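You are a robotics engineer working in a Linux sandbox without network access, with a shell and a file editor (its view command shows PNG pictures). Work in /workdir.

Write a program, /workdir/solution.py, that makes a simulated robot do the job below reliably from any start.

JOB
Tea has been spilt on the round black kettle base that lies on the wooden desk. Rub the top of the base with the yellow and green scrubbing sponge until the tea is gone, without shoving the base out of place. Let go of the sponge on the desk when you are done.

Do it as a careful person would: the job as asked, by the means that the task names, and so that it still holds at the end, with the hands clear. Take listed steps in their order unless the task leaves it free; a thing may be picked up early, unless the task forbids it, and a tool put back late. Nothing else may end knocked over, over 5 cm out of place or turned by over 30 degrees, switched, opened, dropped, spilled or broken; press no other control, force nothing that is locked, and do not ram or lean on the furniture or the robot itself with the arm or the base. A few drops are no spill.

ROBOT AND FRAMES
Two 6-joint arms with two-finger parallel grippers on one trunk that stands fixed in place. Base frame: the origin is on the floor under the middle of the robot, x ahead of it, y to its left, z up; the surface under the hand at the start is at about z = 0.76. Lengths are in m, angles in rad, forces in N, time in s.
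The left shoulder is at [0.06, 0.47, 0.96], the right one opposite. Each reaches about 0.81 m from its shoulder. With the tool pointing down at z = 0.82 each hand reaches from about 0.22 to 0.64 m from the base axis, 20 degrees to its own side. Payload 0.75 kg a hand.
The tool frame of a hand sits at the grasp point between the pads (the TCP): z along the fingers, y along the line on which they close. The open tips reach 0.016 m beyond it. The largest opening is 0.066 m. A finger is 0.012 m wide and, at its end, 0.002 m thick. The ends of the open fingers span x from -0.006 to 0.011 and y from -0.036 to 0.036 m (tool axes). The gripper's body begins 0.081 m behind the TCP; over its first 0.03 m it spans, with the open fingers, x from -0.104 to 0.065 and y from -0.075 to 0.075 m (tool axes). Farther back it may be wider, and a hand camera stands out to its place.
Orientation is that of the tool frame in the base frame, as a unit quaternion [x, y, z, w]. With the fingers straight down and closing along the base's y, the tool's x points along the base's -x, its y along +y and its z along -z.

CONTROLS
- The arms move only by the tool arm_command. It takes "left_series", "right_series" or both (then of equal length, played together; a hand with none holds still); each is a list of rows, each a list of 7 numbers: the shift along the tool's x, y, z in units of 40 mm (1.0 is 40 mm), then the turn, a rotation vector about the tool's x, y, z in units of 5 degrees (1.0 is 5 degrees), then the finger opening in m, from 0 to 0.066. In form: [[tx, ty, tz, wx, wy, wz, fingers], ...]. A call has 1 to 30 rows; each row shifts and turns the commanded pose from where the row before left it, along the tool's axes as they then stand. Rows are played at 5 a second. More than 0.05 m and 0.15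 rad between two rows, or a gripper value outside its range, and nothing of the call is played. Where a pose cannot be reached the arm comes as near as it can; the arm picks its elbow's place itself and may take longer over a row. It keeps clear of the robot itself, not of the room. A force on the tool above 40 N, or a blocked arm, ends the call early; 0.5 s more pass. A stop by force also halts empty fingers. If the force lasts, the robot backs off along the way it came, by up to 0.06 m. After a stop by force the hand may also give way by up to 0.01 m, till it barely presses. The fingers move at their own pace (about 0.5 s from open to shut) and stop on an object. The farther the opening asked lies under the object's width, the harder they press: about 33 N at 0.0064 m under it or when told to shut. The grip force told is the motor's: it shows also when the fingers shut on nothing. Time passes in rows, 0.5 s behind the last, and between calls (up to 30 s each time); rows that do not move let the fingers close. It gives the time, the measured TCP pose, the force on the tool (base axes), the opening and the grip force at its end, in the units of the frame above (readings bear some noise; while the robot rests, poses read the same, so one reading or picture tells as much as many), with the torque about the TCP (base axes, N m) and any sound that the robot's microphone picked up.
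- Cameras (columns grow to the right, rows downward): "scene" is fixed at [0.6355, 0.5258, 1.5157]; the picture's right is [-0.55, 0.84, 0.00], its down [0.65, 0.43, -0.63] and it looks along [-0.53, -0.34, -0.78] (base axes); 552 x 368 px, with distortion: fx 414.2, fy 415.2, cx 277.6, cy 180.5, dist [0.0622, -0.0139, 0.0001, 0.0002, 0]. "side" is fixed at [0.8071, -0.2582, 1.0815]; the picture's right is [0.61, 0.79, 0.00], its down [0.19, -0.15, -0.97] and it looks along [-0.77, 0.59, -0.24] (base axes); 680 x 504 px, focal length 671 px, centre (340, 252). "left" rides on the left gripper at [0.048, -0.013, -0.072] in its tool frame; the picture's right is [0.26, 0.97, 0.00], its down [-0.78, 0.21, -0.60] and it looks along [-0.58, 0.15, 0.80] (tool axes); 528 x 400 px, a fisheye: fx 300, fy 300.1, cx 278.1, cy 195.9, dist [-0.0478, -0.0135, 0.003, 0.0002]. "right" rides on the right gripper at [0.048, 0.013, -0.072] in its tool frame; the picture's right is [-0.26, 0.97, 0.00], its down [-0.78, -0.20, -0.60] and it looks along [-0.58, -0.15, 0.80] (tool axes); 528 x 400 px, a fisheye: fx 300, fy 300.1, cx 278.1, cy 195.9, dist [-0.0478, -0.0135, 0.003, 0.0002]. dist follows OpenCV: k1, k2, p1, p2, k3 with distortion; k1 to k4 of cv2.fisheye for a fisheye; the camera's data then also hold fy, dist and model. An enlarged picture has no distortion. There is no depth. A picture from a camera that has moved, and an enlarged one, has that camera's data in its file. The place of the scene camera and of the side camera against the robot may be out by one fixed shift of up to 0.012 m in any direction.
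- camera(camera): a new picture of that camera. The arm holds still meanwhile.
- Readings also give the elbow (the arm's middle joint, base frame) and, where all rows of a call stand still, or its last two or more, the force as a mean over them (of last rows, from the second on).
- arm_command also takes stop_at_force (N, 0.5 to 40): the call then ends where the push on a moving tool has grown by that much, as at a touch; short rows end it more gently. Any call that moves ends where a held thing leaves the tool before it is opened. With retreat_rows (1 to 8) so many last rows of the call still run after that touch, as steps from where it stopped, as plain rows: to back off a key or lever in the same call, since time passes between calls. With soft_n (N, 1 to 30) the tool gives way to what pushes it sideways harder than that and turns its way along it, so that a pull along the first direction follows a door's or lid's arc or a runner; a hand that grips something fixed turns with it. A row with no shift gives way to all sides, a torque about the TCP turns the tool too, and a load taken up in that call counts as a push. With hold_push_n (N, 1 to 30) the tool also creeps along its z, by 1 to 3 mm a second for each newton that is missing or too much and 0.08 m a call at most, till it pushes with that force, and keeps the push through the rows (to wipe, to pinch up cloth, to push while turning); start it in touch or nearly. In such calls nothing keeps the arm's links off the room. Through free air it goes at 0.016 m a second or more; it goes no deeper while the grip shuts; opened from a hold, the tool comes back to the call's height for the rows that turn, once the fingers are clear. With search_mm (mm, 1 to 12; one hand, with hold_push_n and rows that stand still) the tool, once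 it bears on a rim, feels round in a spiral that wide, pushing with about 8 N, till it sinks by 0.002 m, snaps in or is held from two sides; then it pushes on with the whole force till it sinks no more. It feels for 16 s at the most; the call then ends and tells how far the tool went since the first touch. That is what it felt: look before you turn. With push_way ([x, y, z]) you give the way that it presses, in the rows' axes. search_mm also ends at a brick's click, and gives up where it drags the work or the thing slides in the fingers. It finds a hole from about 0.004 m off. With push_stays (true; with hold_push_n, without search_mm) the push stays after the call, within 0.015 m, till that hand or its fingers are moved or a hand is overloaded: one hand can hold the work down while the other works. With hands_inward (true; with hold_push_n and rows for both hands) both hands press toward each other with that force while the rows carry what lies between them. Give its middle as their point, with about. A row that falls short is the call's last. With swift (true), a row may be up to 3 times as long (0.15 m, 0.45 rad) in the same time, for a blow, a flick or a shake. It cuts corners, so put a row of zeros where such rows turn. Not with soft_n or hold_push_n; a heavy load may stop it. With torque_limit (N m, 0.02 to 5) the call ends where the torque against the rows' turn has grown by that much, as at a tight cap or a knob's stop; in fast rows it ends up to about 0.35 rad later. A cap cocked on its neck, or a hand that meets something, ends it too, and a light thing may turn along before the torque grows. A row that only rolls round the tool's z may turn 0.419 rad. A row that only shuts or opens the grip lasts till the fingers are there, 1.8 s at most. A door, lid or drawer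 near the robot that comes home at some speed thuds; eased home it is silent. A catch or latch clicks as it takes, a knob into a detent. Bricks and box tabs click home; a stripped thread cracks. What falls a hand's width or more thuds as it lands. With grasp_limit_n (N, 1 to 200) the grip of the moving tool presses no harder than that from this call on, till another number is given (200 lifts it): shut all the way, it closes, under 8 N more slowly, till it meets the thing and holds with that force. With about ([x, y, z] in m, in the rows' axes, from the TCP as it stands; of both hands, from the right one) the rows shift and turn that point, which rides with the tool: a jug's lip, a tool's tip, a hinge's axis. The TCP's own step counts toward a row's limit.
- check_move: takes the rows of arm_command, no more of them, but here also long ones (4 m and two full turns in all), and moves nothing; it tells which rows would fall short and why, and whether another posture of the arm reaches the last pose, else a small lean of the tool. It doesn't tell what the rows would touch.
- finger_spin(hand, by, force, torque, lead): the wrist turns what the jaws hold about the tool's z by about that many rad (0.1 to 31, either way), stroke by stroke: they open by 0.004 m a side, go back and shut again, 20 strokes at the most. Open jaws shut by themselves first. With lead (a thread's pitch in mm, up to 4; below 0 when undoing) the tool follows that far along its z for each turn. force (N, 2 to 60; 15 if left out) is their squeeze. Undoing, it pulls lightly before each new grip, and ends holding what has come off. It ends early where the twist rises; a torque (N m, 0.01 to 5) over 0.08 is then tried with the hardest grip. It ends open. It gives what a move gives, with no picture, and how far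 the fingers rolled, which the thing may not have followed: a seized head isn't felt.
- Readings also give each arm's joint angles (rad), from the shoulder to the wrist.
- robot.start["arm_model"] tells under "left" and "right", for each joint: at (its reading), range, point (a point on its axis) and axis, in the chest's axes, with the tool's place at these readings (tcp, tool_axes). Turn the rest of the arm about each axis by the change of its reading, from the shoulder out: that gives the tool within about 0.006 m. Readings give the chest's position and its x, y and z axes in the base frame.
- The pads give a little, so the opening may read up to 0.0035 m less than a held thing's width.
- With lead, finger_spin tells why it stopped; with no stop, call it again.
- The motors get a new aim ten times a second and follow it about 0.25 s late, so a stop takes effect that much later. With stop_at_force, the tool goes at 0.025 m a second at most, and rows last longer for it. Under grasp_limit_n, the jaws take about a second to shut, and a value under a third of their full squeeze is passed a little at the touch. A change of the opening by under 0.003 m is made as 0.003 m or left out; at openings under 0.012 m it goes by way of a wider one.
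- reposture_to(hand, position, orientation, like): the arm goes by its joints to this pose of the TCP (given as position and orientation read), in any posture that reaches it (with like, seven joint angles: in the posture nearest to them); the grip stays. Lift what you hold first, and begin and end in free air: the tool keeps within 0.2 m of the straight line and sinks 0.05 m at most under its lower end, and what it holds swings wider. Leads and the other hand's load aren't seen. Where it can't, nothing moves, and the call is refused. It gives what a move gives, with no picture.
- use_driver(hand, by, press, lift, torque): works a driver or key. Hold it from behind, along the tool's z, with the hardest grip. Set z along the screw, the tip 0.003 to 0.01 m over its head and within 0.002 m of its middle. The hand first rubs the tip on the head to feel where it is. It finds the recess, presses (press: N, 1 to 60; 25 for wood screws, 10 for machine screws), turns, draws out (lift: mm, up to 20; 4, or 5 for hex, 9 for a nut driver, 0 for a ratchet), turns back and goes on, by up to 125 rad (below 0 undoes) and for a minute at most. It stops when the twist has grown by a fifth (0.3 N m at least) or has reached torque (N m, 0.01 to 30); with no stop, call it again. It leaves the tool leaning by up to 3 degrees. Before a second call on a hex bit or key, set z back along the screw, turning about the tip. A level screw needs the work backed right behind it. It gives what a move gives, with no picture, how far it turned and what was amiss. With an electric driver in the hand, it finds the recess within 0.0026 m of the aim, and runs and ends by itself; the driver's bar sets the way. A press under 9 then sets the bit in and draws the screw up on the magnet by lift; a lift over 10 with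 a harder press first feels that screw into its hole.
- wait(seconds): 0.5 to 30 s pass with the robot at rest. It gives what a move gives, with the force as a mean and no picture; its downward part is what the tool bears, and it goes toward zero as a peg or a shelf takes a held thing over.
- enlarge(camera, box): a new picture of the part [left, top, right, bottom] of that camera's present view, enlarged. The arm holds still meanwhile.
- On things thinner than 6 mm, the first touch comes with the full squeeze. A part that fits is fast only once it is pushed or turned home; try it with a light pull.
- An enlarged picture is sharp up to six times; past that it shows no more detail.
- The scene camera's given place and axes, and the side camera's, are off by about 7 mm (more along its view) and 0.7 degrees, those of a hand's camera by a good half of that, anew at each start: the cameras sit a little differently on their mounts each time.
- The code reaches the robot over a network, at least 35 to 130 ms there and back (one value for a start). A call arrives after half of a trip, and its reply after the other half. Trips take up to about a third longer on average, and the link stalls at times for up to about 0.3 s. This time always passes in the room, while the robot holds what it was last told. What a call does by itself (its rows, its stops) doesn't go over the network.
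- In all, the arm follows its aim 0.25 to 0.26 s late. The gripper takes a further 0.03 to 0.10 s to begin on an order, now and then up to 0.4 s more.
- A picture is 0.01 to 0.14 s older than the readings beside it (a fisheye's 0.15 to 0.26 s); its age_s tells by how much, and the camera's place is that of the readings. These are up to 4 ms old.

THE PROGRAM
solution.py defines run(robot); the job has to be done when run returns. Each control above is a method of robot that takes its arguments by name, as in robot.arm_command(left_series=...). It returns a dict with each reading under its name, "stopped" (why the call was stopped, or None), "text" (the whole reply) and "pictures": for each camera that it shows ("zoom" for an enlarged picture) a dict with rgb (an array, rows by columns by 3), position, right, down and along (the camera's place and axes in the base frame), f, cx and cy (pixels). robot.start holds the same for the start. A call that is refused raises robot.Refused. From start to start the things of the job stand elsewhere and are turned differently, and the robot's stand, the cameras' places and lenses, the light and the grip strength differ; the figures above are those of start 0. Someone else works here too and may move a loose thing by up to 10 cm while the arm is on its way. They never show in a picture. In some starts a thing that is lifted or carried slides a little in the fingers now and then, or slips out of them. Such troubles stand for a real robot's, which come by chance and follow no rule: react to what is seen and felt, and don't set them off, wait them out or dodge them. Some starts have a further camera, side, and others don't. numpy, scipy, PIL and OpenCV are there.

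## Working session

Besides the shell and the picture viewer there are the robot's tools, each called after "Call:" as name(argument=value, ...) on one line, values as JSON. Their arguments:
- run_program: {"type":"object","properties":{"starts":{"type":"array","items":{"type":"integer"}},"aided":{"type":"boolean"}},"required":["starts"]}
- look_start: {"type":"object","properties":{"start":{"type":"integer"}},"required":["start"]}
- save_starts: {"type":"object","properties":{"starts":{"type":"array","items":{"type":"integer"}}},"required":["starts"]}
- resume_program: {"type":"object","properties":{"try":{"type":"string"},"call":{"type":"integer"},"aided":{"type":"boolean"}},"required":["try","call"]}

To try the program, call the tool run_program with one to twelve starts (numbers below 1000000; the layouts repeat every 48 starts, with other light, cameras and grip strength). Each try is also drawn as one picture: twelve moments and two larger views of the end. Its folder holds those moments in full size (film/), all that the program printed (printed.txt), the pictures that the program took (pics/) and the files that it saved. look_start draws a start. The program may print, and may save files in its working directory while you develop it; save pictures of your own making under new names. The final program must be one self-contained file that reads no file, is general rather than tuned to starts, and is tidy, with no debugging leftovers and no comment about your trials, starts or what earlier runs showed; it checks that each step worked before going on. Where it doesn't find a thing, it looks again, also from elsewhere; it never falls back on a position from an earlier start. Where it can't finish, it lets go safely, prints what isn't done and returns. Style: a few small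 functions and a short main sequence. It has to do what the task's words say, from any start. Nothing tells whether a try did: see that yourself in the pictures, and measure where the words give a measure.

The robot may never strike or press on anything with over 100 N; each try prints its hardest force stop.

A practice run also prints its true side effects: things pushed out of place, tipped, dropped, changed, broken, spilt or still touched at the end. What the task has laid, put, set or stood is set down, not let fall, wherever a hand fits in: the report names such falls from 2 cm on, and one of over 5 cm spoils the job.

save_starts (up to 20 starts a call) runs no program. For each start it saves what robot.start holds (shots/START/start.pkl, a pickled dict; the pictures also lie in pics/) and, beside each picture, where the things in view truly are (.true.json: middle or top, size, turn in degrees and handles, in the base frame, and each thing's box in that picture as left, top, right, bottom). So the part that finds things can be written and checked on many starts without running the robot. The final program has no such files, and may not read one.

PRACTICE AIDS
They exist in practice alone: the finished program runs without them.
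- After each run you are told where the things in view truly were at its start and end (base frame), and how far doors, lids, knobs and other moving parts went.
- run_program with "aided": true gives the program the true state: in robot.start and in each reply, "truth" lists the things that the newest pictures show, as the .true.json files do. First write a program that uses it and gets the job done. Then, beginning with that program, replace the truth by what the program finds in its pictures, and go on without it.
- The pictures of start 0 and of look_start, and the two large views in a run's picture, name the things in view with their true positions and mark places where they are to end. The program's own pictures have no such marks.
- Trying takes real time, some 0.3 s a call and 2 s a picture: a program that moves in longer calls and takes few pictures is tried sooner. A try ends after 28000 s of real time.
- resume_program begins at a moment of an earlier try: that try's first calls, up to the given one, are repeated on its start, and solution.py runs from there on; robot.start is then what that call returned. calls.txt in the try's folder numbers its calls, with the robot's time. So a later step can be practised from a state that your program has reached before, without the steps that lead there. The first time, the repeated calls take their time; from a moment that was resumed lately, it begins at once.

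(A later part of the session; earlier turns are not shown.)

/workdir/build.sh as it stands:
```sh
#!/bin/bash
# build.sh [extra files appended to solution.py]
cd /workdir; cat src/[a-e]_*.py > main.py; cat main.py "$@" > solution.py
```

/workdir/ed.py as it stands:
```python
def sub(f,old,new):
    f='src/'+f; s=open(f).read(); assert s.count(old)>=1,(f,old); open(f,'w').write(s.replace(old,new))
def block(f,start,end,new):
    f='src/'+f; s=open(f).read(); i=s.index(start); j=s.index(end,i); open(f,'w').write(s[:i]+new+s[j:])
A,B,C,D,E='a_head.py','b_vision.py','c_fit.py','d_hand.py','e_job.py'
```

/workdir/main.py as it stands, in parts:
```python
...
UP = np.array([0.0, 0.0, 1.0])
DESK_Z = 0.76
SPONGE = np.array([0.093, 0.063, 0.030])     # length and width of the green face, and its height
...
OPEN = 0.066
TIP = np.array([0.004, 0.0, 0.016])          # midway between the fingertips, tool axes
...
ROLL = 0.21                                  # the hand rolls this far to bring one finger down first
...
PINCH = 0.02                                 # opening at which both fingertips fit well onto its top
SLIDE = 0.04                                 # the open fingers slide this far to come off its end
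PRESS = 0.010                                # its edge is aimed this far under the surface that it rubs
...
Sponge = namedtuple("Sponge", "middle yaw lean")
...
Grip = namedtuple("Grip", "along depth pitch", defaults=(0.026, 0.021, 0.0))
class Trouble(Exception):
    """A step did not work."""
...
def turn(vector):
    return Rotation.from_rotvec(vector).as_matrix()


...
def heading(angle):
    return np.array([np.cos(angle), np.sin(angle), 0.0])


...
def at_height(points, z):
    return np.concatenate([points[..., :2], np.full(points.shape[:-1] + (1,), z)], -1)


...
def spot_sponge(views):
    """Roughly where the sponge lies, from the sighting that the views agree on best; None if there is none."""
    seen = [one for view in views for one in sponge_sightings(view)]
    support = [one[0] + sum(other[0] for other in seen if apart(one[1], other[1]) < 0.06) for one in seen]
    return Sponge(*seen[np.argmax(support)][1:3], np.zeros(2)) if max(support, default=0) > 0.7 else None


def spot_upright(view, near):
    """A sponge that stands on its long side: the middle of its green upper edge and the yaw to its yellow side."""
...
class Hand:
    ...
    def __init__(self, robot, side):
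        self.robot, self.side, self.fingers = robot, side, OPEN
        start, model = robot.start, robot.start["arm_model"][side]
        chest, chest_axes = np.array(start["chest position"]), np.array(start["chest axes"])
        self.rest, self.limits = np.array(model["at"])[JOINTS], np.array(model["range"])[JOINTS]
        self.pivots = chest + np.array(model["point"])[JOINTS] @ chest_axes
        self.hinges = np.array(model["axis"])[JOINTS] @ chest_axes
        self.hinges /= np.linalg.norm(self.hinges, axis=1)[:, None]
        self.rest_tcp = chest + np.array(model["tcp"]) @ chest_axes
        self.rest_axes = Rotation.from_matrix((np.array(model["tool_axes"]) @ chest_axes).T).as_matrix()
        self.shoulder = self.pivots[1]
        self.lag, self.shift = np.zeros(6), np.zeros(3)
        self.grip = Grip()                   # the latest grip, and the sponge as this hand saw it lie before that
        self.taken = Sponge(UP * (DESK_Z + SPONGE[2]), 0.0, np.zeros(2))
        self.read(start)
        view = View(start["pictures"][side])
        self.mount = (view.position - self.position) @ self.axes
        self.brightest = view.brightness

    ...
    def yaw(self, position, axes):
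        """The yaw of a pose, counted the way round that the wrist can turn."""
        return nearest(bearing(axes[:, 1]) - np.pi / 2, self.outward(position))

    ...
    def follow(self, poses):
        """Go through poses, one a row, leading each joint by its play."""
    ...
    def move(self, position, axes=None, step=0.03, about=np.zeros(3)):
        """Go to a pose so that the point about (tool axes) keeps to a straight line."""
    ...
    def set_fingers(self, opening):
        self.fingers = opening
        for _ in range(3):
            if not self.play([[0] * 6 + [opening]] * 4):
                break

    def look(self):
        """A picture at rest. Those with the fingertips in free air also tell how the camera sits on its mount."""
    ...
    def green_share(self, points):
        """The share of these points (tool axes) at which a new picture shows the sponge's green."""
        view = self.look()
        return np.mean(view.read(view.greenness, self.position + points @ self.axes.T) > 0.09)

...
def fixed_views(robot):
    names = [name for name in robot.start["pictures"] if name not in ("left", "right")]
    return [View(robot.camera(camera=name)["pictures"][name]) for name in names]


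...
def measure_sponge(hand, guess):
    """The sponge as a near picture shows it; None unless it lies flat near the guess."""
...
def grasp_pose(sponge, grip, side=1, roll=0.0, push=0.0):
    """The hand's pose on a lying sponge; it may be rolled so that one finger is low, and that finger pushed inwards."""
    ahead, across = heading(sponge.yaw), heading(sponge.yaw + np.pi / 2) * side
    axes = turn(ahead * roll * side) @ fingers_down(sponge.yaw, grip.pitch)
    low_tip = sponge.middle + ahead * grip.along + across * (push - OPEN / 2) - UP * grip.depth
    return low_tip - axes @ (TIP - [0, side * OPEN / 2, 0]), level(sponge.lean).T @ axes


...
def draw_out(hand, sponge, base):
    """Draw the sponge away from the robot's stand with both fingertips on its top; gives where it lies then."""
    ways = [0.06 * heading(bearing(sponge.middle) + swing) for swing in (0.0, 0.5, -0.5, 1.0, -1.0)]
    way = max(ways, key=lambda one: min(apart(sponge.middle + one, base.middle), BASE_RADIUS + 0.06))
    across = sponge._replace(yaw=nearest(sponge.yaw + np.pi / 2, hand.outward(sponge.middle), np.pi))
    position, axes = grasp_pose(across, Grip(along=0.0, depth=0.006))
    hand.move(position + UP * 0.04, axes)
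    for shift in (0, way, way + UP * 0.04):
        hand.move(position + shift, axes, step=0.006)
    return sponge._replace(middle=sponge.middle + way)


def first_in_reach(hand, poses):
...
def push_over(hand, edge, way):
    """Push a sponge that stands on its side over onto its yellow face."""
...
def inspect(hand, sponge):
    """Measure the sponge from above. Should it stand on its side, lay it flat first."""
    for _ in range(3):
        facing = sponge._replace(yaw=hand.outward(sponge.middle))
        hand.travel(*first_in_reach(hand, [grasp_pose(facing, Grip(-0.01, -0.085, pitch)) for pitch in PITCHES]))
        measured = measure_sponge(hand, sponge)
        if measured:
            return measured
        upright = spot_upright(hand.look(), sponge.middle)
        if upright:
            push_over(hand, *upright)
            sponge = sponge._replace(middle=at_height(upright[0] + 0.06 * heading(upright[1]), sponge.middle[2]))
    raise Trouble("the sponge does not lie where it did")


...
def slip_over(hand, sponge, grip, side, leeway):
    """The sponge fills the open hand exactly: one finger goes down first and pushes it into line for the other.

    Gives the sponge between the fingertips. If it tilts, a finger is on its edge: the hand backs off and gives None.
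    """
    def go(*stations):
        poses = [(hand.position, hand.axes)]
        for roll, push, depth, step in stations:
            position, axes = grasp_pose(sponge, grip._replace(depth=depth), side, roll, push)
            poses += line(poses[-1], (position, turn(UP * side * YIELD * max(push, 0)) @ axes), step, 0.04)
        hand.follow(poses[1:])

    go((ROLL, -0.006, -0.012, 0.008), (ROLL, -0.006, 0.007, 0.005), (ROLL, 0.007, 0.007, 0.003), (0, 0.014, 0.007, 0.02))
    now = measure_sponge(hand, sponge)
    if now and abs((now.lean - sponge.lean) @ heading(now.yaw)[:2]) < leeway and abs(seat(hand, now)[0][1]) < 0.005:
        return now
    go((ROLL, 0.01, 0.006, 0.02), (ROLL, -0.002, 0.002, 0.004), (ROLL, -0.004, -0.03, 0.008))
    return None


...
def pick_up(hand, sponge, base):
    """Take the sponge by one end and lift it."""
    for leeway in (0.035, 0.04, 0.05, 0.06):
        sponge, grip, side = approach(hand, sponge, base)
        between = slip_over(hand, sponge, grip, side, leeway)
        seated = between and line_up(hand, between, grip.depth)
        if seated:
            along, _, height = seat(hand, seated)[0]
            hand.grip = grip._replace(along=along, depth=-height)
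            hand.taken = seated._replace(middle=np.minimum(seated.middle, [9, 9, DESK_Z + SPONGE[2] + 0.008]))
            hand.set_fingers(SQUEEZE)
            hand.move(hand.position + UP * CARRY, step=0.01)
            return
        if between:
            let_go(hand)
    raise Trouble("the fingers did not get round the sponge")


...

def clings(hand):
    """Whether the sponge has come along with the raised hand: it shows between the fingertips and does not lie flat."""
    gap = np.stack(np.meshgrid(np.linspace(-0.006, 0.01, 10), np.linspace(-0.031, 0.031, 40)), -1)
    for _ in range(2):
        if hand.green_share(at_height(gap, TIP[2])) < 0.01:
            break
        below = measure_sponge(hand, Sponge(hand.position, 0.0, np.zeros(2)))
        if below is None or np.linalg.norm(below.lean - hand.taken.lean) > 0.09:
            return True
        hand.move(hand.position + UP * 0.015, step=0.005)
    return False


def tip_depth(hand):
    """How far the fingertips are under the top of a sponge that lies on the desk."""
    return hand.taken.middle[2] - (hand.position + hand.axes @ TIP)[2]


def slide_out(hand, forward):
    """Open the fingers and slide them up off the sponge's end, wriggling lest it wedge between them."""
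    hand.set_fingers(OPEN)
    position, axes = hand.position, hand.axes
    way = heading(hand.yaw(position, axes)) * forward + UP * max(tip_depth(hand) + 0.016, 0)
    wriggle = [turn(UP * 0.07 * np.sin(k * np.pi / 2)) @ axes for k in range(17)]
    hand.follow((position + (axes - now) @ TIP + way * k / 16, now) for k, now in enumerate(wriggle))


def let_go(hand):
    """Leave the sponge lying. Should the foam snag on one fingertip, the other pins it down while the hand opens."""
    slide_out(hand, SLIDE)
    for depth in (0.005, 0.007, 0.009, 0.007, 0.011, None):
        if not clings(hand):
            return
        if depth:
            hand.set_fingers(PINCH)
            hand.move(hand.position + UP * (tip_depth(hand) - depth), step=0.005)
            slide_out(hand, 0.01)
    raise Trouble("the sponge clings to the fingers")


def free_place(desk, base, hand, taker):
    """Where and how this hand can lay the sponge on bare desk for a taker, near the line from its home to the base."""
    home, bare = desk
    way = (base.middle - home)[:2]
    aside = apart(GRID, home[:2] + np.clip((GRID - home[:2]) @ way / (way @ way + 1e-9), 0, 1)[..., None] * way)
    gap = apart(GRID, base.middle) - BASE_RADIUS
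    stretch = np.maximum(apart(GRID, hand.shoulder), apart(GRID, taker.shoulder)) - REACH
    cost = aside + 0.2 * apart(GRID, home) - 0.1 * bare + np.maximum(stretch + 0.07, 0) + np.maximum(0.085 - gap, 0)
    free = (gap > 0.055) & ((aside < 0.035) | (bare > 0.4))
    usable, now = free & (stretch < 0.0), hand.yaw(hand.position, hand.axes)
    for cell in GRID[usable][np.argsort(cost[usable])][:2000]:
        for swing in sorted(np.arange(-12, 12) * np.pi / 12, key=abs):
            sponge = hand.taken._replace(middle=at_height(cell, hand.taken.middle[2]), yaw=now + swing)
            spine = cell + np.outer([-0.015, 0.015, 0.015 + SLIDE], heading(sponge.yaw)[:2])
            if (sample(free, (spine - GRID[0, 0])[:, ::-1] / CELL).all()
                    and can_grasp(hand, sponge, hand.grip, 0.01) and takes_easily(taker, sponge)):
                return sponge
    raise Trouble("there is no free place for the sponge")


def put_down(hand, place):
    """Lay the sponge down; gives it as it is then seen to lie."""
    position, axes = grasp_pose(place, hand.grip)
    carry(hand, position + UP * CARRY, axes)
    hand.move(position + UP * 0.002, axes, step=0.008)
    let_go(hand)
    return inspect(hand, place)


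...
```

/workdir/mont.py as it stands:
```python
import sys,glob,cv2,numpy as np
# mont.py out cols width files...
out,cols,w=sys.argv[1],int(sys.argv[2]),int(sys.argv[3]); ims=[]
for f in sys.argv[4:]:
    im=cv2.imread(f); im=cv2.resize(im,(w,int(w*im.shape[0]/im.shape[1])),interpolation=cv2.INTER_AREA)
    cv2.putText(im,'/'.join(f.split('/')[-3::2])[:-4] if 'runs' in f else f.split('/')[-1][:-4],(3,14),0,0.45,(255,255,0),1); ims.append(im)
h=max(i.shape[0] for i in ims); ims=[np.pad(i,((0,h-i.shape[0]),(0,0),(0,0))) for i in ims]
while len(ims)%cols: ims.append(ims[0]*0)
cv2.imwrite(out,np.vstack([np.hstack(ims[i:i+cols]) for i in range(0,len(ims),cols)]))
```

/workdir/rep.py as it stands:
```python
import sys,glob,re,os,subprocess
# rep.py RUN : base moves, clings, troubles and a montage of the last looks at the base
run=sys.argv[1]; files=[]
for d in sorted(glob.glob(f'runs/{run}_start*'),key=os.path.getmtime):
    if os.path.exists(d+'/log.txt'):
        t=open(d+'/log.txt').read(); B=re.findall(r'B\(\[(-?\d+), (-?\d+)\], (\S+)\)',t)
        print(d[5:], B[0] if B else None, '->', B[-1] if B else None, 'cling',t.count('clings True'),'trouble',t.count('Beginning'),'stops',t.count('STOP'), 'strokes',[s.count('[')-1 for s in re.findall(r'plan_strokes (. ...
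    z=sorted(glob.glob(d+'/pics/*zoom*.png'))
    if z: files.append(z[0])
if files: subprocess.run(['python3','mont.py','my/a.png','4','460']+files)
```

View /workdir/my/a.png

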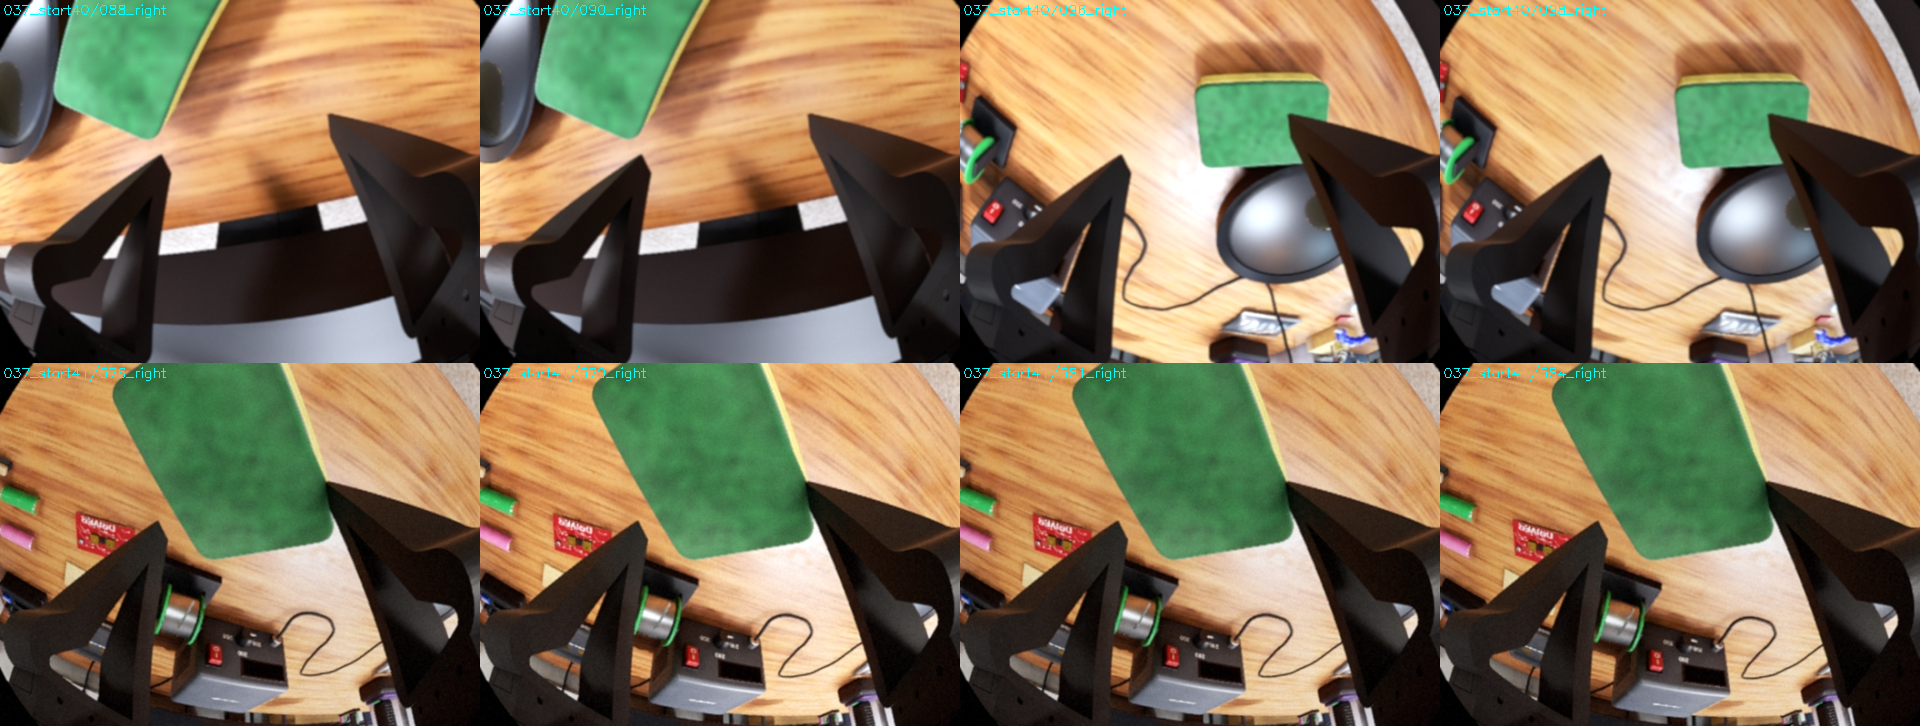

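```bash
cd /workdir && python3 - <<'EOF'
from ed import *
sub(A,'SLIDE = 0.04  ','SLIDE = 0.045 ')
block(E,'def clings(hand):','def free_place(','''def clings(hand):
    """Whether the sponge has come along with the raised hand: it shows between the fingertips and does not lie flat."""
    gap = np.stack(np.meshgrid(np.linspace(-0.006, 0.01, 10), np.linspace(-0.031, 0.031, 40)), -1)
    for rise in (0.015, 0.0):
        if hand.green_share(at_height(gap, TIP[2])) < 0.01:
            break
        now, before = measure_sponge(hand, hand.seen._replace(middle=hand.position)), hand.seen
        if now is None or now.middle[2] > before.middle[2] + 0.01 or np.linalg.norm(now.lean - before.lean) > 0.14:
            return True
        hand.move(hand.position + UP * rise, step=0.005)
    return False


def tip_depth(hand):
    """How far the fingertips are under the top of the lying sponge."""
    return hand.seen.middle[2] - (hand.position + hand.axes @ TIP)[2]


def slide_out(hand, forward):
    """Open the fingers, slide them forward and then up, wriggling lest the sponge wedge between them."""
    hand.set_fingers(OPEN)
    position, axes = hand.position, hand.axes
    shifts = [heading(hand.yaw(position, axes)) * way for way in np.arange(0, forward + 0.001, 0.003)]
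    shifts += [shifts[-1] + UP * rise for rise in np.linspace(0, max(tip_depth(hand) + 0.016, 0), 6)]
    wriggle = [turn(UP * 0.07 * np.sin(k * np.pi / 2)) @ axes for k in range(len(shifts) - 1)] + [axes]
    hand.follow((position + (axes - now) @ TIP + shift, now) for shift, now in zip(shifts, wriggle))


def unsnag(hand):
    """Should the foam have caught on one fingertip, pin it down with the other and open the hand."""
    depths = [0.005, 0.007, 0.009, 0.007, 0.011]
    while clings(hand):
        if not depths:
            raise Trouble("the sponge clings to the fingers")
        hand.set_fingers(PINCH)
        hand.move(hand.position + UP * (tip_depth(hand) - depths.pop(0)), step=0.005)
        slide_out(hand, 0.0)


def let_go(hand):
    slide_out(hand, SLIDE)
    unsnag(hand)


''')
sub(D,'''        self.grip = Grip()                   # the latest grip, and the sponge as this hand saw it lie before that
        self.taken =''','''        self.grip = Grip()                   # the latest grip, and the sponge as this hand last saw it lie
        self.seen =''')
sub(E,'''            hand.grip = grip._replace(along=along, depth=-height)
            hand.taken = seated._replace(middle=np.minimum(seated.middle, [9, 9, DESK_Z + SPONGE[2] + 0.008]))
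''','''            hand.grip, hand.seen = grip._replace(along=along, depth=-height), seated
''')
sub(E,'''hand.taken._replace(middle=at_height(cell, hand.taken.middle[2]), yaw=now + swing)''','''Sponge(at_height(cell, top), now + swing, hand.seen.lean)''')
sub(E,'''    home, bare = desk
''','''    (home, bare), top = desk, min(hand.seen.middle[2], DESK_Z + SPONGE[2] + 0.008)
''')
sub(E,'[-0.015, 0.015, 0.015 + SLIDE]','[-0.015, 0.025, 0.025 + SLIDE]')
sub(E,'''    position, axes = grasp_pose(place, hand.grip)
''','''    position, axes = grasp_pose(place, hand.grip)
    hand.seen = place
''')
sub(E,'''    go((ROLL, 0.01, 0.006, 0.02), (ROLL, -0.002, 0.002, 0.004), (ROLL, -0.004, -0.03, 0.008))
    return None''','''    go((ROLL, 0.01, 0.006, 0.02), (ROLL, -0.002, 0.002, 0.004), (ROLL, -0.002, -0.016, 0.008), (0, 0, -0.016, 0.02))
    unsnag(hand)
    return None''')
sub(E,'''        between = slip_over(''','''        hand.seen = sponge
        between = slip_over(''')
sub(E,'''        measured = measure_sponge(hand, sponge)
        if measured:
            return measured
        upright = spot_upright(hand.look(), sponge.middle)
        if upright:
            push_over(hand, *upright)
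            sponge = sponge._replace(middle=at_height(upright[0] + 0.06 * heading(upright[1]), sponge.middle[2]))
''','''        measured = measure_sponge(hand, sponge)
        if measured:
            return measured
        upright = spot_upright(hand.look(), sponge.middle)
        if upright:
            push_over(hand, *upright)
        sponge = spot_sponge([hand.look()] + fixed_views(hand.robot)) or sponge
''')
sub(E,'''    hand.move(position + UP * 0.04, axes)
    for shift in (0, way, way + UP * 0.04):
        hand.move(position + shift, axes, step=0.006)
''','''    hand.move(position + UP * 0.04, axes)
    for shift in (0, way, way + UP * 0.022):
        hand.move(position + shift, axes, step=0.006)
    hand.seen = sponge
    unsnag(hand)
''')
EOF
grep -n "taken" src/*.py; ./build.sh hooks.py; python3 -c "import solution"; awk 'length>120{print FILENAME": "FNR": "length}' src/*.py; wc -l main.py
```

```text
src/b_vision.py: 65: 122
src/b_vision.py: 94: 124
src/c_fit.py: 89: 127
src/e_job.py: 208: 121
src/e_job.py: 225: 121
935 main.py
```

Call:
run_program(starts=[1036,2034,3039,4054,5086,6093,7103,8107], aided=true)

```text
start 1036: the program ran to its end; ended at 193 s after 150 calls; force stops 0; side effects: none; picture: runs/038_start1036/film.png
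truly, at the start (base frame, m): sponge middle [0.235, -0.065, 0.776]; kettle base middle [0.39, 0.12, 0.771], turned -90.0 degrees; soldering station power switch middle [0.56, -0.154, 0.819], turned to -12.0 degrees (shut -12.0, open 12.0); solder reel middle [0.512, -0.21, 0.796], turned -90.0 degrees; soldering station heat dial middle [0.556, -0.116, 0.788], turned to 0.0 degrees (shut 0.0, open 180.0); iron cord middle [0.554, 0.127, 0.795]; driver board middle [0.505, -0.31, 0.764], turned -82.0 degrees; soldering station middle [0.623, -0.11, 0.805], turned -90.0 degrees; gooseneck holder middle [0.443, 0.389, 0.801], turned -90.0 degrees; soldering iron middle [0.541, 0.463, 0.869], turned -6.0 degrees; parts bag middle [0.585, 0.29, 0.77], turned -75.0 degrees; plywood tag middle [0.595, -0.32, 0.762], turned -96.0 degrees; lithium cell middle [0.498, -0.431, 0.769], turned -85.0 degrees; cordless drill trigger middle [0.69, 0.357, 0.935], slid to -0.0 (shut 0.0, open 0.008); usb stick middle [0.484, 0.449, 0.764], turned 110.0 degrees; cordless drill middle [0.69, 0.334, 0.885], turned 180.0 degrees
truly, at the end (base frame, m): sponge middle [0.279, -0.013, 0.776]; soldering iron middle [0.541, 0.463, 0.869], turned -6.0 degrees; gooseneck holder middle [0.443, 0.389, 0.801], turned -90.0 degrees; needle-nose pliers middle [0.406, 0.498, 0.765], turned -140.0 degrees; flux brush middle [0.465, -0.51, 0.769], turned -90.0 degrees; screwdriver middle [0.617, 0.506, 1.055], turned -90.0 degrees; usb stick middle [0.484, 0.449, 0.764], turned 110.0 degrees; test cradle clamp middle [0.55, -0.543, 0.847], turned to 105.0 degrees (shut 0.0, open 105.0); lithium cell middle [0.498, -0.431, 0.769], turned -85.0 degrees; paint marker middle [0.616, 0.546, 1.021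], turned -90.0 degrees; needle-nose pliers middle [0.608, 0.585, 1.026], turned -88.0 degrees; driver board middle [0.505, -0.31, 0.764], turned -82.0 degrees; screwdriver middle [0.664, 0.513, 1.036], turned -90.0 degrees; lithium cell middle [0.56, -0.441, 0.769], turned -85.0 degrees; iron stand middle [0.553, 0.518, 0.826], turned -90.0 degrees; screwdriver middle [0.662, 0.543, 1.034], turned -90.0 degrees
truly, parts that move: soldering station power switch turns from -12 (shut) to 12 (open) degrees: -12 at the start, -12 to -12 on the way, -12 at the end; soldering station heat dial turns from 0 (shut) to 180 (open) degrees: 0 at the start, 0 to 0 on the way, 0 at the end; cordless drill trigger slides from 0 (shut) to 8 (open) mm: -0 at the start, -0 to -0 on the way, -0 at the end; test cradle clamp turns from 0 (shut) to 105 (open) degrees: 105 at the start, 105 to 105 on the way, 105 at the end; drill chuck turns from 0 (shut) to 360 (open) degrees: -0 at the start, -0 to -0 on the way, -0 at the end
 t16 find_tea 2643 [-43, 0, -6]
 t69 pick_up right [25, 19, 0] 5.1
 t120 pick_up left [24, 24, 0] 5.2
 t187 find_tea 0 0
[193] The tea is gone and the sponge lies on the desk.

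start 2034: the program ran to its end; ended at 175 s after 129 calls; force stops 0; side effects: none; picture: runs/038_start2034/film.png
truly, at the start (base frame, m): sponge middle [0.358, -0.047, 0.776]; soldering station power switch middle [0.56, -0.104, 0.819], turned to -12.0 degrees (shut -12.0, open 12.0); solder reel middle [0.512, -0.16, 0.796], turned -90.0 degrees; soldering station heat dial middle [0.556, -0.066, 0.788], turned to 0.0 degrees (shut 0.0, open 180.0); soldering iron middle [0.541, 0.513, 0.869], turned -6.0 degrees; kettle base middle [0.39, 0.17, 0.771], turned -90.0 degrees; driver board middle [0.505, -0.26, 0.764], turned -82.0 degrees; screwdriver middle [0.617, 0.556, 1.055], turned -90.0 degrees; gooseneck holder middle [0.443, 0.439, 0.801], turned -90.0 degrees; iron cord middle [0.554, 0.177, 0.795]; cordless drill trigger middle [0.69, 0.407, 0.935], slid to -0.0 (shut 0.0, open 0.008); soldering station middle [0.623, -0.06, 0.805], turned -90.0 degrees; parts bag middle [0.585, 0.34, 0.77], turned -75.0 degrees; drill chuck middle [0.69, 0.477, 0.982], turned to -0.0 degrees (shut 0.0, open 360.0); cordless drill middle [0.69, 0.384, 0.885], turned 180.0 degrees; screwdriver middle [0.664, 0.563, 1.036], turned -90.0 degrees
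truly, at the end (base frame, m): sponge middle [0.356, 0.001, 0.776]; gooseneck holder middle [0.443, 0.439, 0.801], turned -90.0 degrees; soldering iron middle [0.541, 0.513, 0.869], turned -6.0 degrees; needle-nose pliers middle [0.406, 0.548, 0.765], turned -140.0 degrees; flux brush middle [0.465, -0.46, 0.769], turned -90.0 degrees; test cradle clamp middle [0.55, -0.493, 0.847], turned to 105.0 degrees (shut 0.0, open 105.0); screwdriver middle [0.617, 0.556, 1.055], turned -90.0 degrees; usb stick middle [0.484, 0.499, 0.764], turned 110.0 degrees; lithium cell middle [0.498, -0.381, 0.769], turned -85.0 degrees; paint marker middle [0.616, 0.596, 1.021], turned -90.0 degrees; needle-nose pliers middle [0.608, 0.635, 1.026], turned -88.0 degrees; kettle base middle [0.39, 0.17, 0.771], turned -90.0 degrees; small measuring cup middle [0.575, 0.465, 0.785], turned -90.0 degrees; lithium cell middle [0.56, -0.391, 0.769], turned -85.0 degrees; screwdriver middle [0.664, 0.563, 1.036], turned -90.0 degrees; iron stand middle [0.553, 0.568, 0.826], turned -90.0 degrees
truly, parts that move: soldering station power switch turns from -12 (shut) to 12 (open) degrees: -12 at the start, -12 to -12 on the way, -12 at the end; soldering station heat dial turns from 0 (shut) to 180 (open) degrees: 0 at the start, 0 to 0 on the way, 0 at the end; cordless drill trigger slides from 0 (shut) to 8 (open) mm: -0 at the start, -0 to -0 on the way, -0 at the end; drill chuck turns from 0 (shut) to 360 (open) degrees: -0 at the start, -0 to -0 on the way, -0 at the end; test cradle clamp turns from 0 (shut) to 105 (open) degrees: 105 at the start, 105 to 105 on the way, 105 at the end; bench power supply volts dial turns from 0 (shut) to 270 (open) degrees: 0 at the start, 0 to 0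 on the way, 0 at the end
 t15 find_tea 2580 [-42, 1, -6]
 t46 pick_up right [26, 20, 0] 5.3
 t93 pick_up left [28, 24, 0] 5.7
 t170 find_tea 0 0
[175] The tea is gone and the sponge lies on the desk.

start 3039: the program ran to its end; ended at 187 s after 133 calls; force stops 0; side effects: none; picture: runs/038_start3039/film.png
truly, at the start (base frame, m): sponge middle [0.358, -0.091, 0.776]; kettle base middle [0.39, 0.12, 0.771], turned -90.0 degrees; iron cord middle [0.554, 0.127, 0.795]; soldering station power switch middle [0.56, -0.154, 0.819], turned to -12.0 degrees (shut -12.0, open 12.0); gooseneck holder middle [0.443, 0.389, 0.801], turned -90.0 degrees; soldering iron middle [0.541, 0.463, 0.869], turned -6.0 degrees; solder reel middle [0.512, -0.21, 0.796], turned -90.0 degrees; soldering station heat dial middle [0.556, -0.116, 0.788], turned to 0.0 degrees (shut 0.0, open 180.0); parts bag middle [0.585, 0.29, 0.77], turned -75.0 degrees; usb stick middle [0.484, 0.449, 0.764], turned 110.0 degrees; soldering station middle [0.623, -0.11, 0.805], turned -90.0 degrees; cordless drill trigger middle [0.69, 0.357, 0.935], slid to -0.0 (shut 0.0, open 0.008); small measuring cup middle [0.575, 0.415, 0.785], turned -90.0 degrees; cordless drill middle [0.69, 0.334, 0.885], turned 180.0 degrees; driver board middle [0.505, -0.31, 0.764], turned -82.0 degrees; needle-nose pliers middle [0.406, 0.498, 0.765], turned -140.0 degrees
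truly, at the end (base frame, m): sponge middle [0.335, -0.023, 0.776]; gooseneck holder middle [0.443, 0.389, 0.801], turned -90.0 degrees; soldering iron middle [0.541, 0.463, 0.869], turned -6.0 degrees; needle-nose pliers middle [0.406, 0.498, 0.765], turned -140.0 degrees; flux brush middle [0.465, -0.51, 0.769], turned -90.0 degrees; usb stick middle [0.484, 0.449, 0.764], turned 110.0 degrees; lithium cell middle [0.498, -0.431, 0.769], turned -85.0 degrees; test cradle clamp middle [0.55, -0.543, 0.847], turned to 105.0 degrees (shut 0.0, open 105.0); driver board middle [0.505, -0.31, 0.764], turned -82.0 degrees; iron stand middle [0.553, 0.518, 0.826], turned -90.0 degrees; small measuring cup middle [0.575, 0.415, 0.785], turned -90.0 degrees; lithium cell middle [0.56, -0.441, 0.769], turned -85.0 degrees; drill chuck middle [0.69, 0.427, 0.982], turned to -0.0 degrees (shut 0.0, open 360.0); grey tool tub middle [0.662, 0.575, 0.988], turned -90.0 degrees; solder reel middle [0.512, -0.21, 0.796], turned -90.0 degrees; kettle base middle [0.39, 0.12, 0.771], turned -90.0 degrees
truly, parts that move: soldering station power switch turns from -12 (shut) to 12 (open) degrees: -12 at the start, -12 to -12 on the way, -12 at the end; soldering station heat dial turns from 0 (shut) to 180 (open) degrees: 0 at the start, 0 to 0 on the way, 0 at the end; cordless drill trigger slides from 0 (shut) to 8 (open) mm: -0 at the start, -0 to -0 on the way, -0 at the end; test cradle clamp turns from 0 (shut) to 105 (open) degrees: 105 at the start, 105 to 105 on the way, 105 at the end; drill chuck turns from 0 (shut) to 360 (open) degrees: -0 at the start, -0 to -0 on the way, -0 at the end; small top drawer slides from 0 (shut) to 85 (open) mm: 0 at the start, 0 to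 0 on the way, 0 at the end
 t16 find_tea 2631 [-42, 2, -6]
 t50 pick_up right [30, 23, 0] 4.8
 t102 pick_up left [26, 23, 0] 5.3
 t181 find_tea 0 0
[187] The tea is gone and the sponge lies on the desk.

start 4054: the program ran to its end; ended at 188 s after 132 calls; force stops 0; side effects: none; picture: runs/038_start4054/film.png
truly, at the start (base frame, m): sponge middle [0.387, -0.119, 0.776]; kettle base middle [0.54, 0.17, 0.771], turned -90.0 degrees; solder reel middle [0.662, -0.16, 0.796], turned -90.0 degrees; soldering station power switch middle [0.71, -0.104, 0.819], turned to -12.0 degrees (shut -12.0, open 12.0); driver board middle [0.655, -0.26, 0.764], turned -82.0 degrees; soldering station heat dial middle [0.706, -0.066, 0.788], turned to 0.0 degrees (shut 0.0, open 180.0)
truly, at the end (base frame, m): sponge middle [0.428, 0.029, 0.776]; gooseneck holder middle [0.593, 0.439, 0.801], turned -90.0 degrees; needle-nose pliers middle [0.556, 0.548, 0.765], turned -140.0 degrees; flux brush middle [0.615, -0.46, 0.769], turned -90.0 degrees
truly, parts that move: soldering station power switch turns from -12 (shut) to 12 (open) degrees: -12 at the start, -12 to -12 on the way, -12 at the end; soldering station heat dial turns from 0 (shut) to 180 (open) degrees: 0 at the start, 0 to 0 on the way, 0 at the end; cordless drill trigger slides from 0 (shut) to 8 (open) mm: -0 at the start, -0 to -0 on the way, -0 at the end; drill chuck turns from 0 (shut) to 360 (open) degrees: -0 at the start, -0 to -0 on the way, -0 at the end
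 t15 find_tea 2438 [-42, 0, -6]
 t47 pick_up right [25, 23, 0] 4.9
 t104 pick_up left [25, 22, 0] 5.4
 t182 find_tea 0 0
[187] The tea is gone and the sponge lies on the desk.

start 5086: the program ran to its end; ended at 128 s after 100 calls; force stops 0; side effects: none; picture: runs/038_start5086/film.png
truly, at the start (base frame, m): sponge middle [0.43, 0.795, 0.776]
truly, at the end (base frame, m): sponge middle [0.308, 0.798, 0.776]
truly, parts that move: soldering station heat dial turns from 0 (shut) to 180 (open) degrees: 0 at the start, 0 to 0 on the way, 0 at the end; soldering station power switch turns from -12 (shut) to 12 (open) degrees: -12 at the start, -12 to -12 on the way, -12 at the end; cordless drill trigger slides from 0 (shut) to 8 (open) mm: -0 at the start, -0 to -0 on the way, -0 at the end; test cradle clamp turns from 0 (shut) to 105 (open) degrees: 105 at the start, 105 to 105 on the way, 105 at the end; cell charger test button slides from 0 (shut) to 3 (open) mm: -0 at the start, -0 to -0 on the way, -0 at the end; charger front sprung contact slides from 0 (shut) to 7 (open) mm: -0 at the start, -0 to -0 on the way, -0 at the end; drill chuck turns from 0 (shut) to 360 (open) degrees: -0 at the start, -0 to -0 on the way, -0 at the end
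 t18 find_tea 2317 [-1, -40, -6]
 t50 pick_up left [26, 23, 0] 5.1
 t120 find_tea 0 0
[128] The tea is gone and the sponge lies on the desk.

start 6093: the program ran to its end; ended at 181 s after 137 calls; force stops 0; side effects: none; picture: runs/038_start6093/film.png
truly, at the start (base frame, m): sponge middle [0.327, -0.147, 0.776]; kettle base middle [0.39, 0.12, 0.771], turned -90.0 degrees; iron cord middle [0.554, 0.127, 0.795]; parts bag middle [0.585, 0.29, 0.77], turned -75.0 degrees; gooseneck holder middle [0.443, 0.389, 0.801], turned -90.0 degrees; soldering station power switch middle [0.56, -0.154, 0.819], turned to -12.0 degrees (shut -12.0, open 12.0); soldering iron middle [0.541, 0.463, 0.869], turned -6.0 degrees; solder reel middle [0.512, -0.21, 0.796], turned -90.0 degrees; soldering station heat dial middle [0.556, -0.116, 0.788], turned to 0.0 degrees (shut 0.0, open 180.0); usb stick middle [0.484, 0.449, 0.764], turned 110.0 degrees; cordless drill trigger middle [0.69, 0.357, 0.935], slid to -0.0 (shut 0.0, open 0.008); cordless drill middle [0.69, 0.334, 0.885], turned 180.0 degrees; small measuring cup middle [0.575, 0.415, 0.785], turned -90.0 degrees; driver board middle [0.505, -0.31, 0.764], turned -82.0 degrees; soldering station middle [0.623, -0.11, 0.805], turned -90.0 degrees; needle-nose pliers middle [0.406, 0.498, 0.765], turned -140.0 degrees
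truly, at the end (base frame, m): sponge middle [0.323, -0.035, 0.776]; gooseneck holder middle [0.443, 0.389, 0.801], turned -90.0 degrees; soldering iron middle [0.541, 0.463, 0.869], turned -6.0 degrees; needle-nose pliers middle [0.406, 0.498, 0.765], turned -140.0 degrees; flux brush middle [0.465, -0.51, 0.769], turned -90.0 degrees; lithium cell middle [0.498, -0.431, 0.769], turned -85.0 degrees; usb stick middle [0.484, 0.449, 0.764], turned 110.0 degrees; test cradle clamp middle [0.55, -0.543, 0.847], turned to 105.0 degrees (shut 0.0, open 105.0); driver board middle [0.505, -0.31, 0.764], turned -82.0 degrees; lithium cell middle [0.56, -0.441, 0.769], turned -85.0 degrees; iron stand middle [0.553, 0.518, 0.826], turned -90.0 degrees; small measuring cup middle [0.575, 0.415, 0.785], turned -90.0 degrees; solder reel middle [0.512, -0.21, 0.796], turned -90.0 degrees; drill chuck middle [0.69, 0.427, 0.982], turned to -0.0 degrees (shut 0.0, open 360.0); grey tool tub middle [0.662, 0.575, 0.988], turned -90.0 degrees; kettle base middle [0.39, 0.12, 0.771], turned -90.0 degrees
truly, parts that move: soldering station power switch turns from -12 (shut) to 12 (open) degrees: -12 at the start, -12 to -12 on the way, -12 at the end; soldering station heat dial turns from 0 (shut) to 180 (open) degrees: 0 at the start, 0 to 0 on the way, 0 at the end; cordless drill trigger slides from 0 (shut) to 8 (open) mm: -0 at the start, -0 to -0 on the way, -0 at the end; test cradle clamp turns from 0 (shut) to 105 (open) degrees: 105 at the start, 105 to 105 on the way, 105 at the end; drill chuck turns from 0 (shut) to 360 (open) degrees: -0 at the start, -0 to -0 on the way, -0 at the end
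 t14 find_tea 2662 [-43, 2, -6]
 t48 pick_up right [27, 22, 0] 4.8
 t99 pick_up left [31, 21, 0] 4.8
 t176 find_tea 0 0
[181] The tea is gone and the sponge lies on the desk.

start 7103: the program ran to its end; ended at 180 s after 132 calls; force stops 0; side effects: none; picture: runs/038_start7103/film.png
truly, at the start (base frame, m): sponge middle [0.416, -0.126, 0.776]; kettle base middle [0.49, 0.22, 0.771], turned -90.0 degrees; iron cord middle [0.654, 0.227, 0.795]; solder reel middle [0.612, -0.11, 0.796], turned -90.0 degrees; driver board middle [0.605, -0.21, 0.764], turned -82.0 degrees; soldering station power switch middle [0.66, -0.054, 0.819], turned to -12.0 degrees (shut -12.0, open 12.0); soldering station heat dial middle [0.656, -0.016, 0.788], turned to 0.0 degrees (shut 0.0, open 180.0); gooseneck holder middle [0.543, 0.489, 0.801], turned -90.0 degrees; lithium cell middle [0.598, -0.331, 0.769], turned -85.0 degrees; parts bag middle [0.685, 0.39, 0.77], turned -75.0 degrees; flux brush middle [0.565, -0.41, 0.769], turned -90.0 degrees; soldering iron middle [0.641, 0.563, 0.869], turned -6.0 degrees; plywood tag middle [0.695, -0.22, 0.762], turned -96.0 degrees
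truly, at the end (base frame, m): sponge middle [0.448, 0.051, 0.776]; gooseneck holder middle [0.543, 0.489, 0.801], turned -90.0 degrees; flux brush middle [0.565, -0.41, 0.769], turned -90.0 degrees; needle-nose pliers middle [0.506, 0.598, 0.765], turned -140.0 degrees; kettle base middle [0.49, 0.22, 0.771], turned -90.0 degrees; soldering iron middle [0.641, 0.563, 0.869], turned -6.0 degrees; test cradle clamp middle [0.65, -0.443, 0.847], turned to 105.0 degrees (shut 0.0, open 105.0); lithium cell middle [0.598, -0.331, 0.769], turned -85.0 degrees; usb stick middle [0.584, 0.549, 0.764], turned 110.0 degrees
truly, parts that move: soldering station power switch turns from -12 (shut) to 12 (open) degrees: -12 at the start, -12 to -12 on the way, -12 at the end; soldering station heat dial turns from 0 (shut) to 180 (open) degrees: 0 at the start, 0 to 0 on the way, 0 at the end; cordless drill trigger slides from 0 (shut) to 8 (open) mm: -0 at the start, -0 to -0 on the way, -0 at the end; test cradle clamp turns from 0 (shut) to 105 (open) degrees: 105 at the start, 105 to 105 on the way, 105 at the end; cell charger test button slides from 0 (shut) to 3 (open) mm: -0 at the start, -0 to -0 on the way, -0 at the end; drill chuck turns from 0 (shut) to 360 (open) degrees: -0 at the start, -0 to -0 on the way, -0 at the end
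 t14 find_tea 2499 [-42, 2, -6]
 t46 pick_up right [27, 24, 0] 4.7
 t98 pick_up left [27, 25, 0] 5.3
 t175 find_tea 0 0
[180] The tea is gone and the sponge lies on the desk.

start 8107: the program ran to its end; ended at 232 s after 184 calls; force stops 0; side effects: none; picture: runs/038_start8107/film.png
truly, at the start (base frame, m): sponge middle [0.402, -0.128, 0.776]; kettle base middle [0.54, 0.17, 0.771], turned -90.0 degrees; gooseneck holder middle [0.593, 0.439, 0.801], turned -90.0 degrees; iron cord middle [0.704, 0.177, 0.795]; solder reel middle [0.662, -0.16, 0.796], turned -90.0 degrees
truly, at the end (base frame, m): sponge middle [0.431, 0.041, 0.776]; gooseneck holder middle [0.593, 0.439, 0.801], turned -90.0 degrees; needle-nose pliers middle [0.556, 0.548, 0.765], turned -140.0 degrees; flux brush middle [0.615, -0.46, 0.769], turned -90.0 degrees
truly, parts that move: soldering station heat dial turns from 0 (shut) to 180 (open) degrees: 0 at the start, 0 to 0 on the way, 0 at the end; soldering station power switch turns from -12 (shut) to 12 (open) degrees: -12 at the start, -12 to -12 on the way, -12 at the end; cordless drill trigger slides from 0 (shut) to 8 (open) mm: -0 at the start, -0 to -0 on the way, -0 at the end; drill chuck turns from 0 (shut) to 360 (open) degrees: -0 at the start, -0 to -0 on the way, -0 at the end; test cradle clamp turns from 0 (shut) to 105 (open) degrees: 105 at the start, 105 to 105 on the way, 105 at the end
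 t14 find_tea 2431 [-41, 2, -6]
 t42 pick_up right [28, 23, 0] 4.4
[42] Beginning again: there is no free place for the sponge.
 t77 find_tea 2404 [-41, 1, -6]
 t105 pick_up right [27, 22, 0] 4.6
 t157 pick_up left [22, 22, 0] 5.3
 t227 find_tea 0 0
[232] The tea is gone and the sponge lies on the desk.
```

```bash
cd /workdir; python3 rep.py 038; grep -v seat runs/038_start8107/log.txt | cut -c1-130 | sed -n 1,36p
```

```text
038_start5086 ('30', '840', '0.0') -> ('30', '840', '0.0') cling 0 trouble 0 stops 1 strokes [3]
038_start6093 ('390', '120', '-90.0') -> ('390', '120', '-90.0') cling 0 trouble 0 stops 1 strokes [3]
038_start7103 ('490', '220', '-90.0') -> ('490', '220', '-90.0') cling 0 trouble 0 stops 2 strokes [3]
038_start2034 ('390', '170', '-90.0') -> ('390', '170', '-90.0') cling 0 trouble 0 stops 2 strokes [3]
038_start1036 ('390', '120', '-90.0') -> ('390', '120', '-90.0') cling 0 trouble 0 stops 1 strokes [3]
038_start4054 ('540', '170', '-90.0') -> ('540', '170', '-90.0') cling 0 trouble 0 stops 2 strokes [3]
038_start3039 ('390', '120', '-90.0') -> ('390', '120', '-90.0') cling 0 trouble 0 stops 0 strokes [3]
038_start8107 ('540', '170', '-90.0') -> ('540', '170', '-90.0') cling 0 trouble 1 stops 0 strokes [3]
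 t7 fit_base [540, 158, 783] [-2.1, 3.8] n26 e0.25 S[402, -128, 776, 792] B([540, 170], -90.0)
 t10 fit_base [545, 160, 785] [-2.4, 3.1] n26 e0.33 S[402, -128, 776, 792] B([540, 170], -90.0)
 t14 fit_base [538, 159, 781] [-1.2, 4.2] n30 e0.27 S[402, -128, 776, 792] B([540, 170], -90.0)
 t14 find_tea 2431 [-41, 2, -6]
 t27 fit_sponge [404, -134, 790] 38 [1.5, -0.4] e0.30 n147 S[402, -128, 776, 792] B([540, 170], -90.0)
 t30 fit_sponge [402, -132, 789] 38 [2.2, -1.9] e0.31 n200 S[402, -128, 776, 792] B([540, 170], -90.0)
 t36 fit_sponge [398, -127, 790] 47 [2.5, -0.7] e0.31 n141 S[398, -124, 776, 792] B([540, 170], -90.0)
 t38 fit_sponge [398, -128, 790] 48 [2.3, -0.2] e0.39 n138 S[398, -124, 776, 792] B([540, 170], -90.0)
 t42 pick_up right [28, 23, 0] 4.4 S[399, -124, 827, 844] B([540, 170], -90.0) shift[1, -2, 0]
 t42 free_place TROUBLE there is no free place for the sponge S[399, -124, 827, 844] B([540, 170], -90.0)
Beginning again: there is no free place for the sponge.
 t42 free_place [430, -100, 790] -13 [2.3, -0.2]
 t54 clings False S[426, -97, 776, 792] B([540, 170], -90.0)
 t60 fit_sponge [428, -104, 790] 168 [1.3, -0.6] e0.24 n123 S[426, -97, 776, 792] B([540, 170], -90.0)
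 t70 fit_base [540, 159, 782] [-2.0, 3.8] n28 e0.30 S[426, -97, 776, 792] B([540, 170], -90.0)
 t73 fit_base [544, 161, 784] [-2.0, 3.2] n27 e0.34 S[426, -97, 776, 792] B([540, 170], -90.0)
 t77 fit_base [538, 160, 780] [-1.1, 4.3] n32 e0.27 S[426, -97, 776, 792] B([540, 170], -90.0)
 t77 find_tea 2404 [-41, 1, -6]
 t87 fit_sponge [428, -104, 789] 169 [1.0, -0.9] e0.27 n118 S[426, -97, 776, 792] B([540, 170], -90.0)
 t91 fit_sponge [425, -102, 788] 169 [1.1, -2.1] e0.31 n181 S[426, -97, 776, 792] B([540, 170], -90.0)
 t93 fit_sponge [425, -102, 788] 169 [1.1, -1.9] e0.30 n205 S[426, -97, 776, 792] B([540, 170], -90.0)
 t99 fit_sponge [425, -95, 790] 176 [1.8, -0.5] e0.34 n140 S[425, -92, 776, 792] B([540, 170], -90.0)
 t101 fit_sponge [425, -95, 790] 178 [1.6, -0.2] e0.35 n138 S[425, -92, 776, 792] B([540, 170], -90.0)
 t105 pick_up right [27, 22, 0] 4.6 S[424, -91, 825, 842] B([540, 170], -90.0) shift[1, -2, 0]
 t105 free_place [395, 5, 790] -94 [1.6, -0.2]
 t118 clings False S[389, 9, 776, 792] B([540, 170], -90.0)
 t127 fit_sponge [390, 6, 790] 86 [3.1, 0.1] e0.30 n112 S[389, 9, 776, 792] B([540, 170], -90.0)
 t136 fit_sponge [384, -3, 788] 90 [-0.6, 4.4] e0.25 n128 S[389, 9, 776, 792] B([540, 170], -90.0)
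 t143 fit_sponge [381, -4, 792] 87 [2.7, 3.8] e0.33 n189 S[389, 9, 776, 792] B([540, 170], -90.0)
 t145 fit_sponge [380, -3, 792] 87 [2.7, 3.8] e0.33 n196 S[389, 9, 776, 792] B([540, 170], -90.0)
 t151 fit_sponge [392, -1, 789] 82 [1.3, 3.6] e0.30 n165 S[397, 8, 777, 793] B([540, 170], -90.0)
 t154 fit_sponge [392, -1, 788] 81 [2.1, 4.5] e0.64 n135 S[397, 8, 776, 792] B([540, 170], -90.0)
 t157 pick_up left [22, 22, 0] 5.3 S[397, 7, 824, 841] B([540, 170], -90.0) shift[-1, 4, 4]
 t157 plan_strokes [[-32.9, 15.5], [-3.1, 15.5], [21.7, 15.5]]
 t163 fit_base [541, 161, 785] [-1.0, 3.0] n15 e0.23 S[553, 161, 813, 842] B([540, 170], -90.0)
 t174 fit_base [538, 164, 786] [0.4, 3.9] n14 e0.18 S[560, 172, 820, 849] B([540, 170], -90.0)
```

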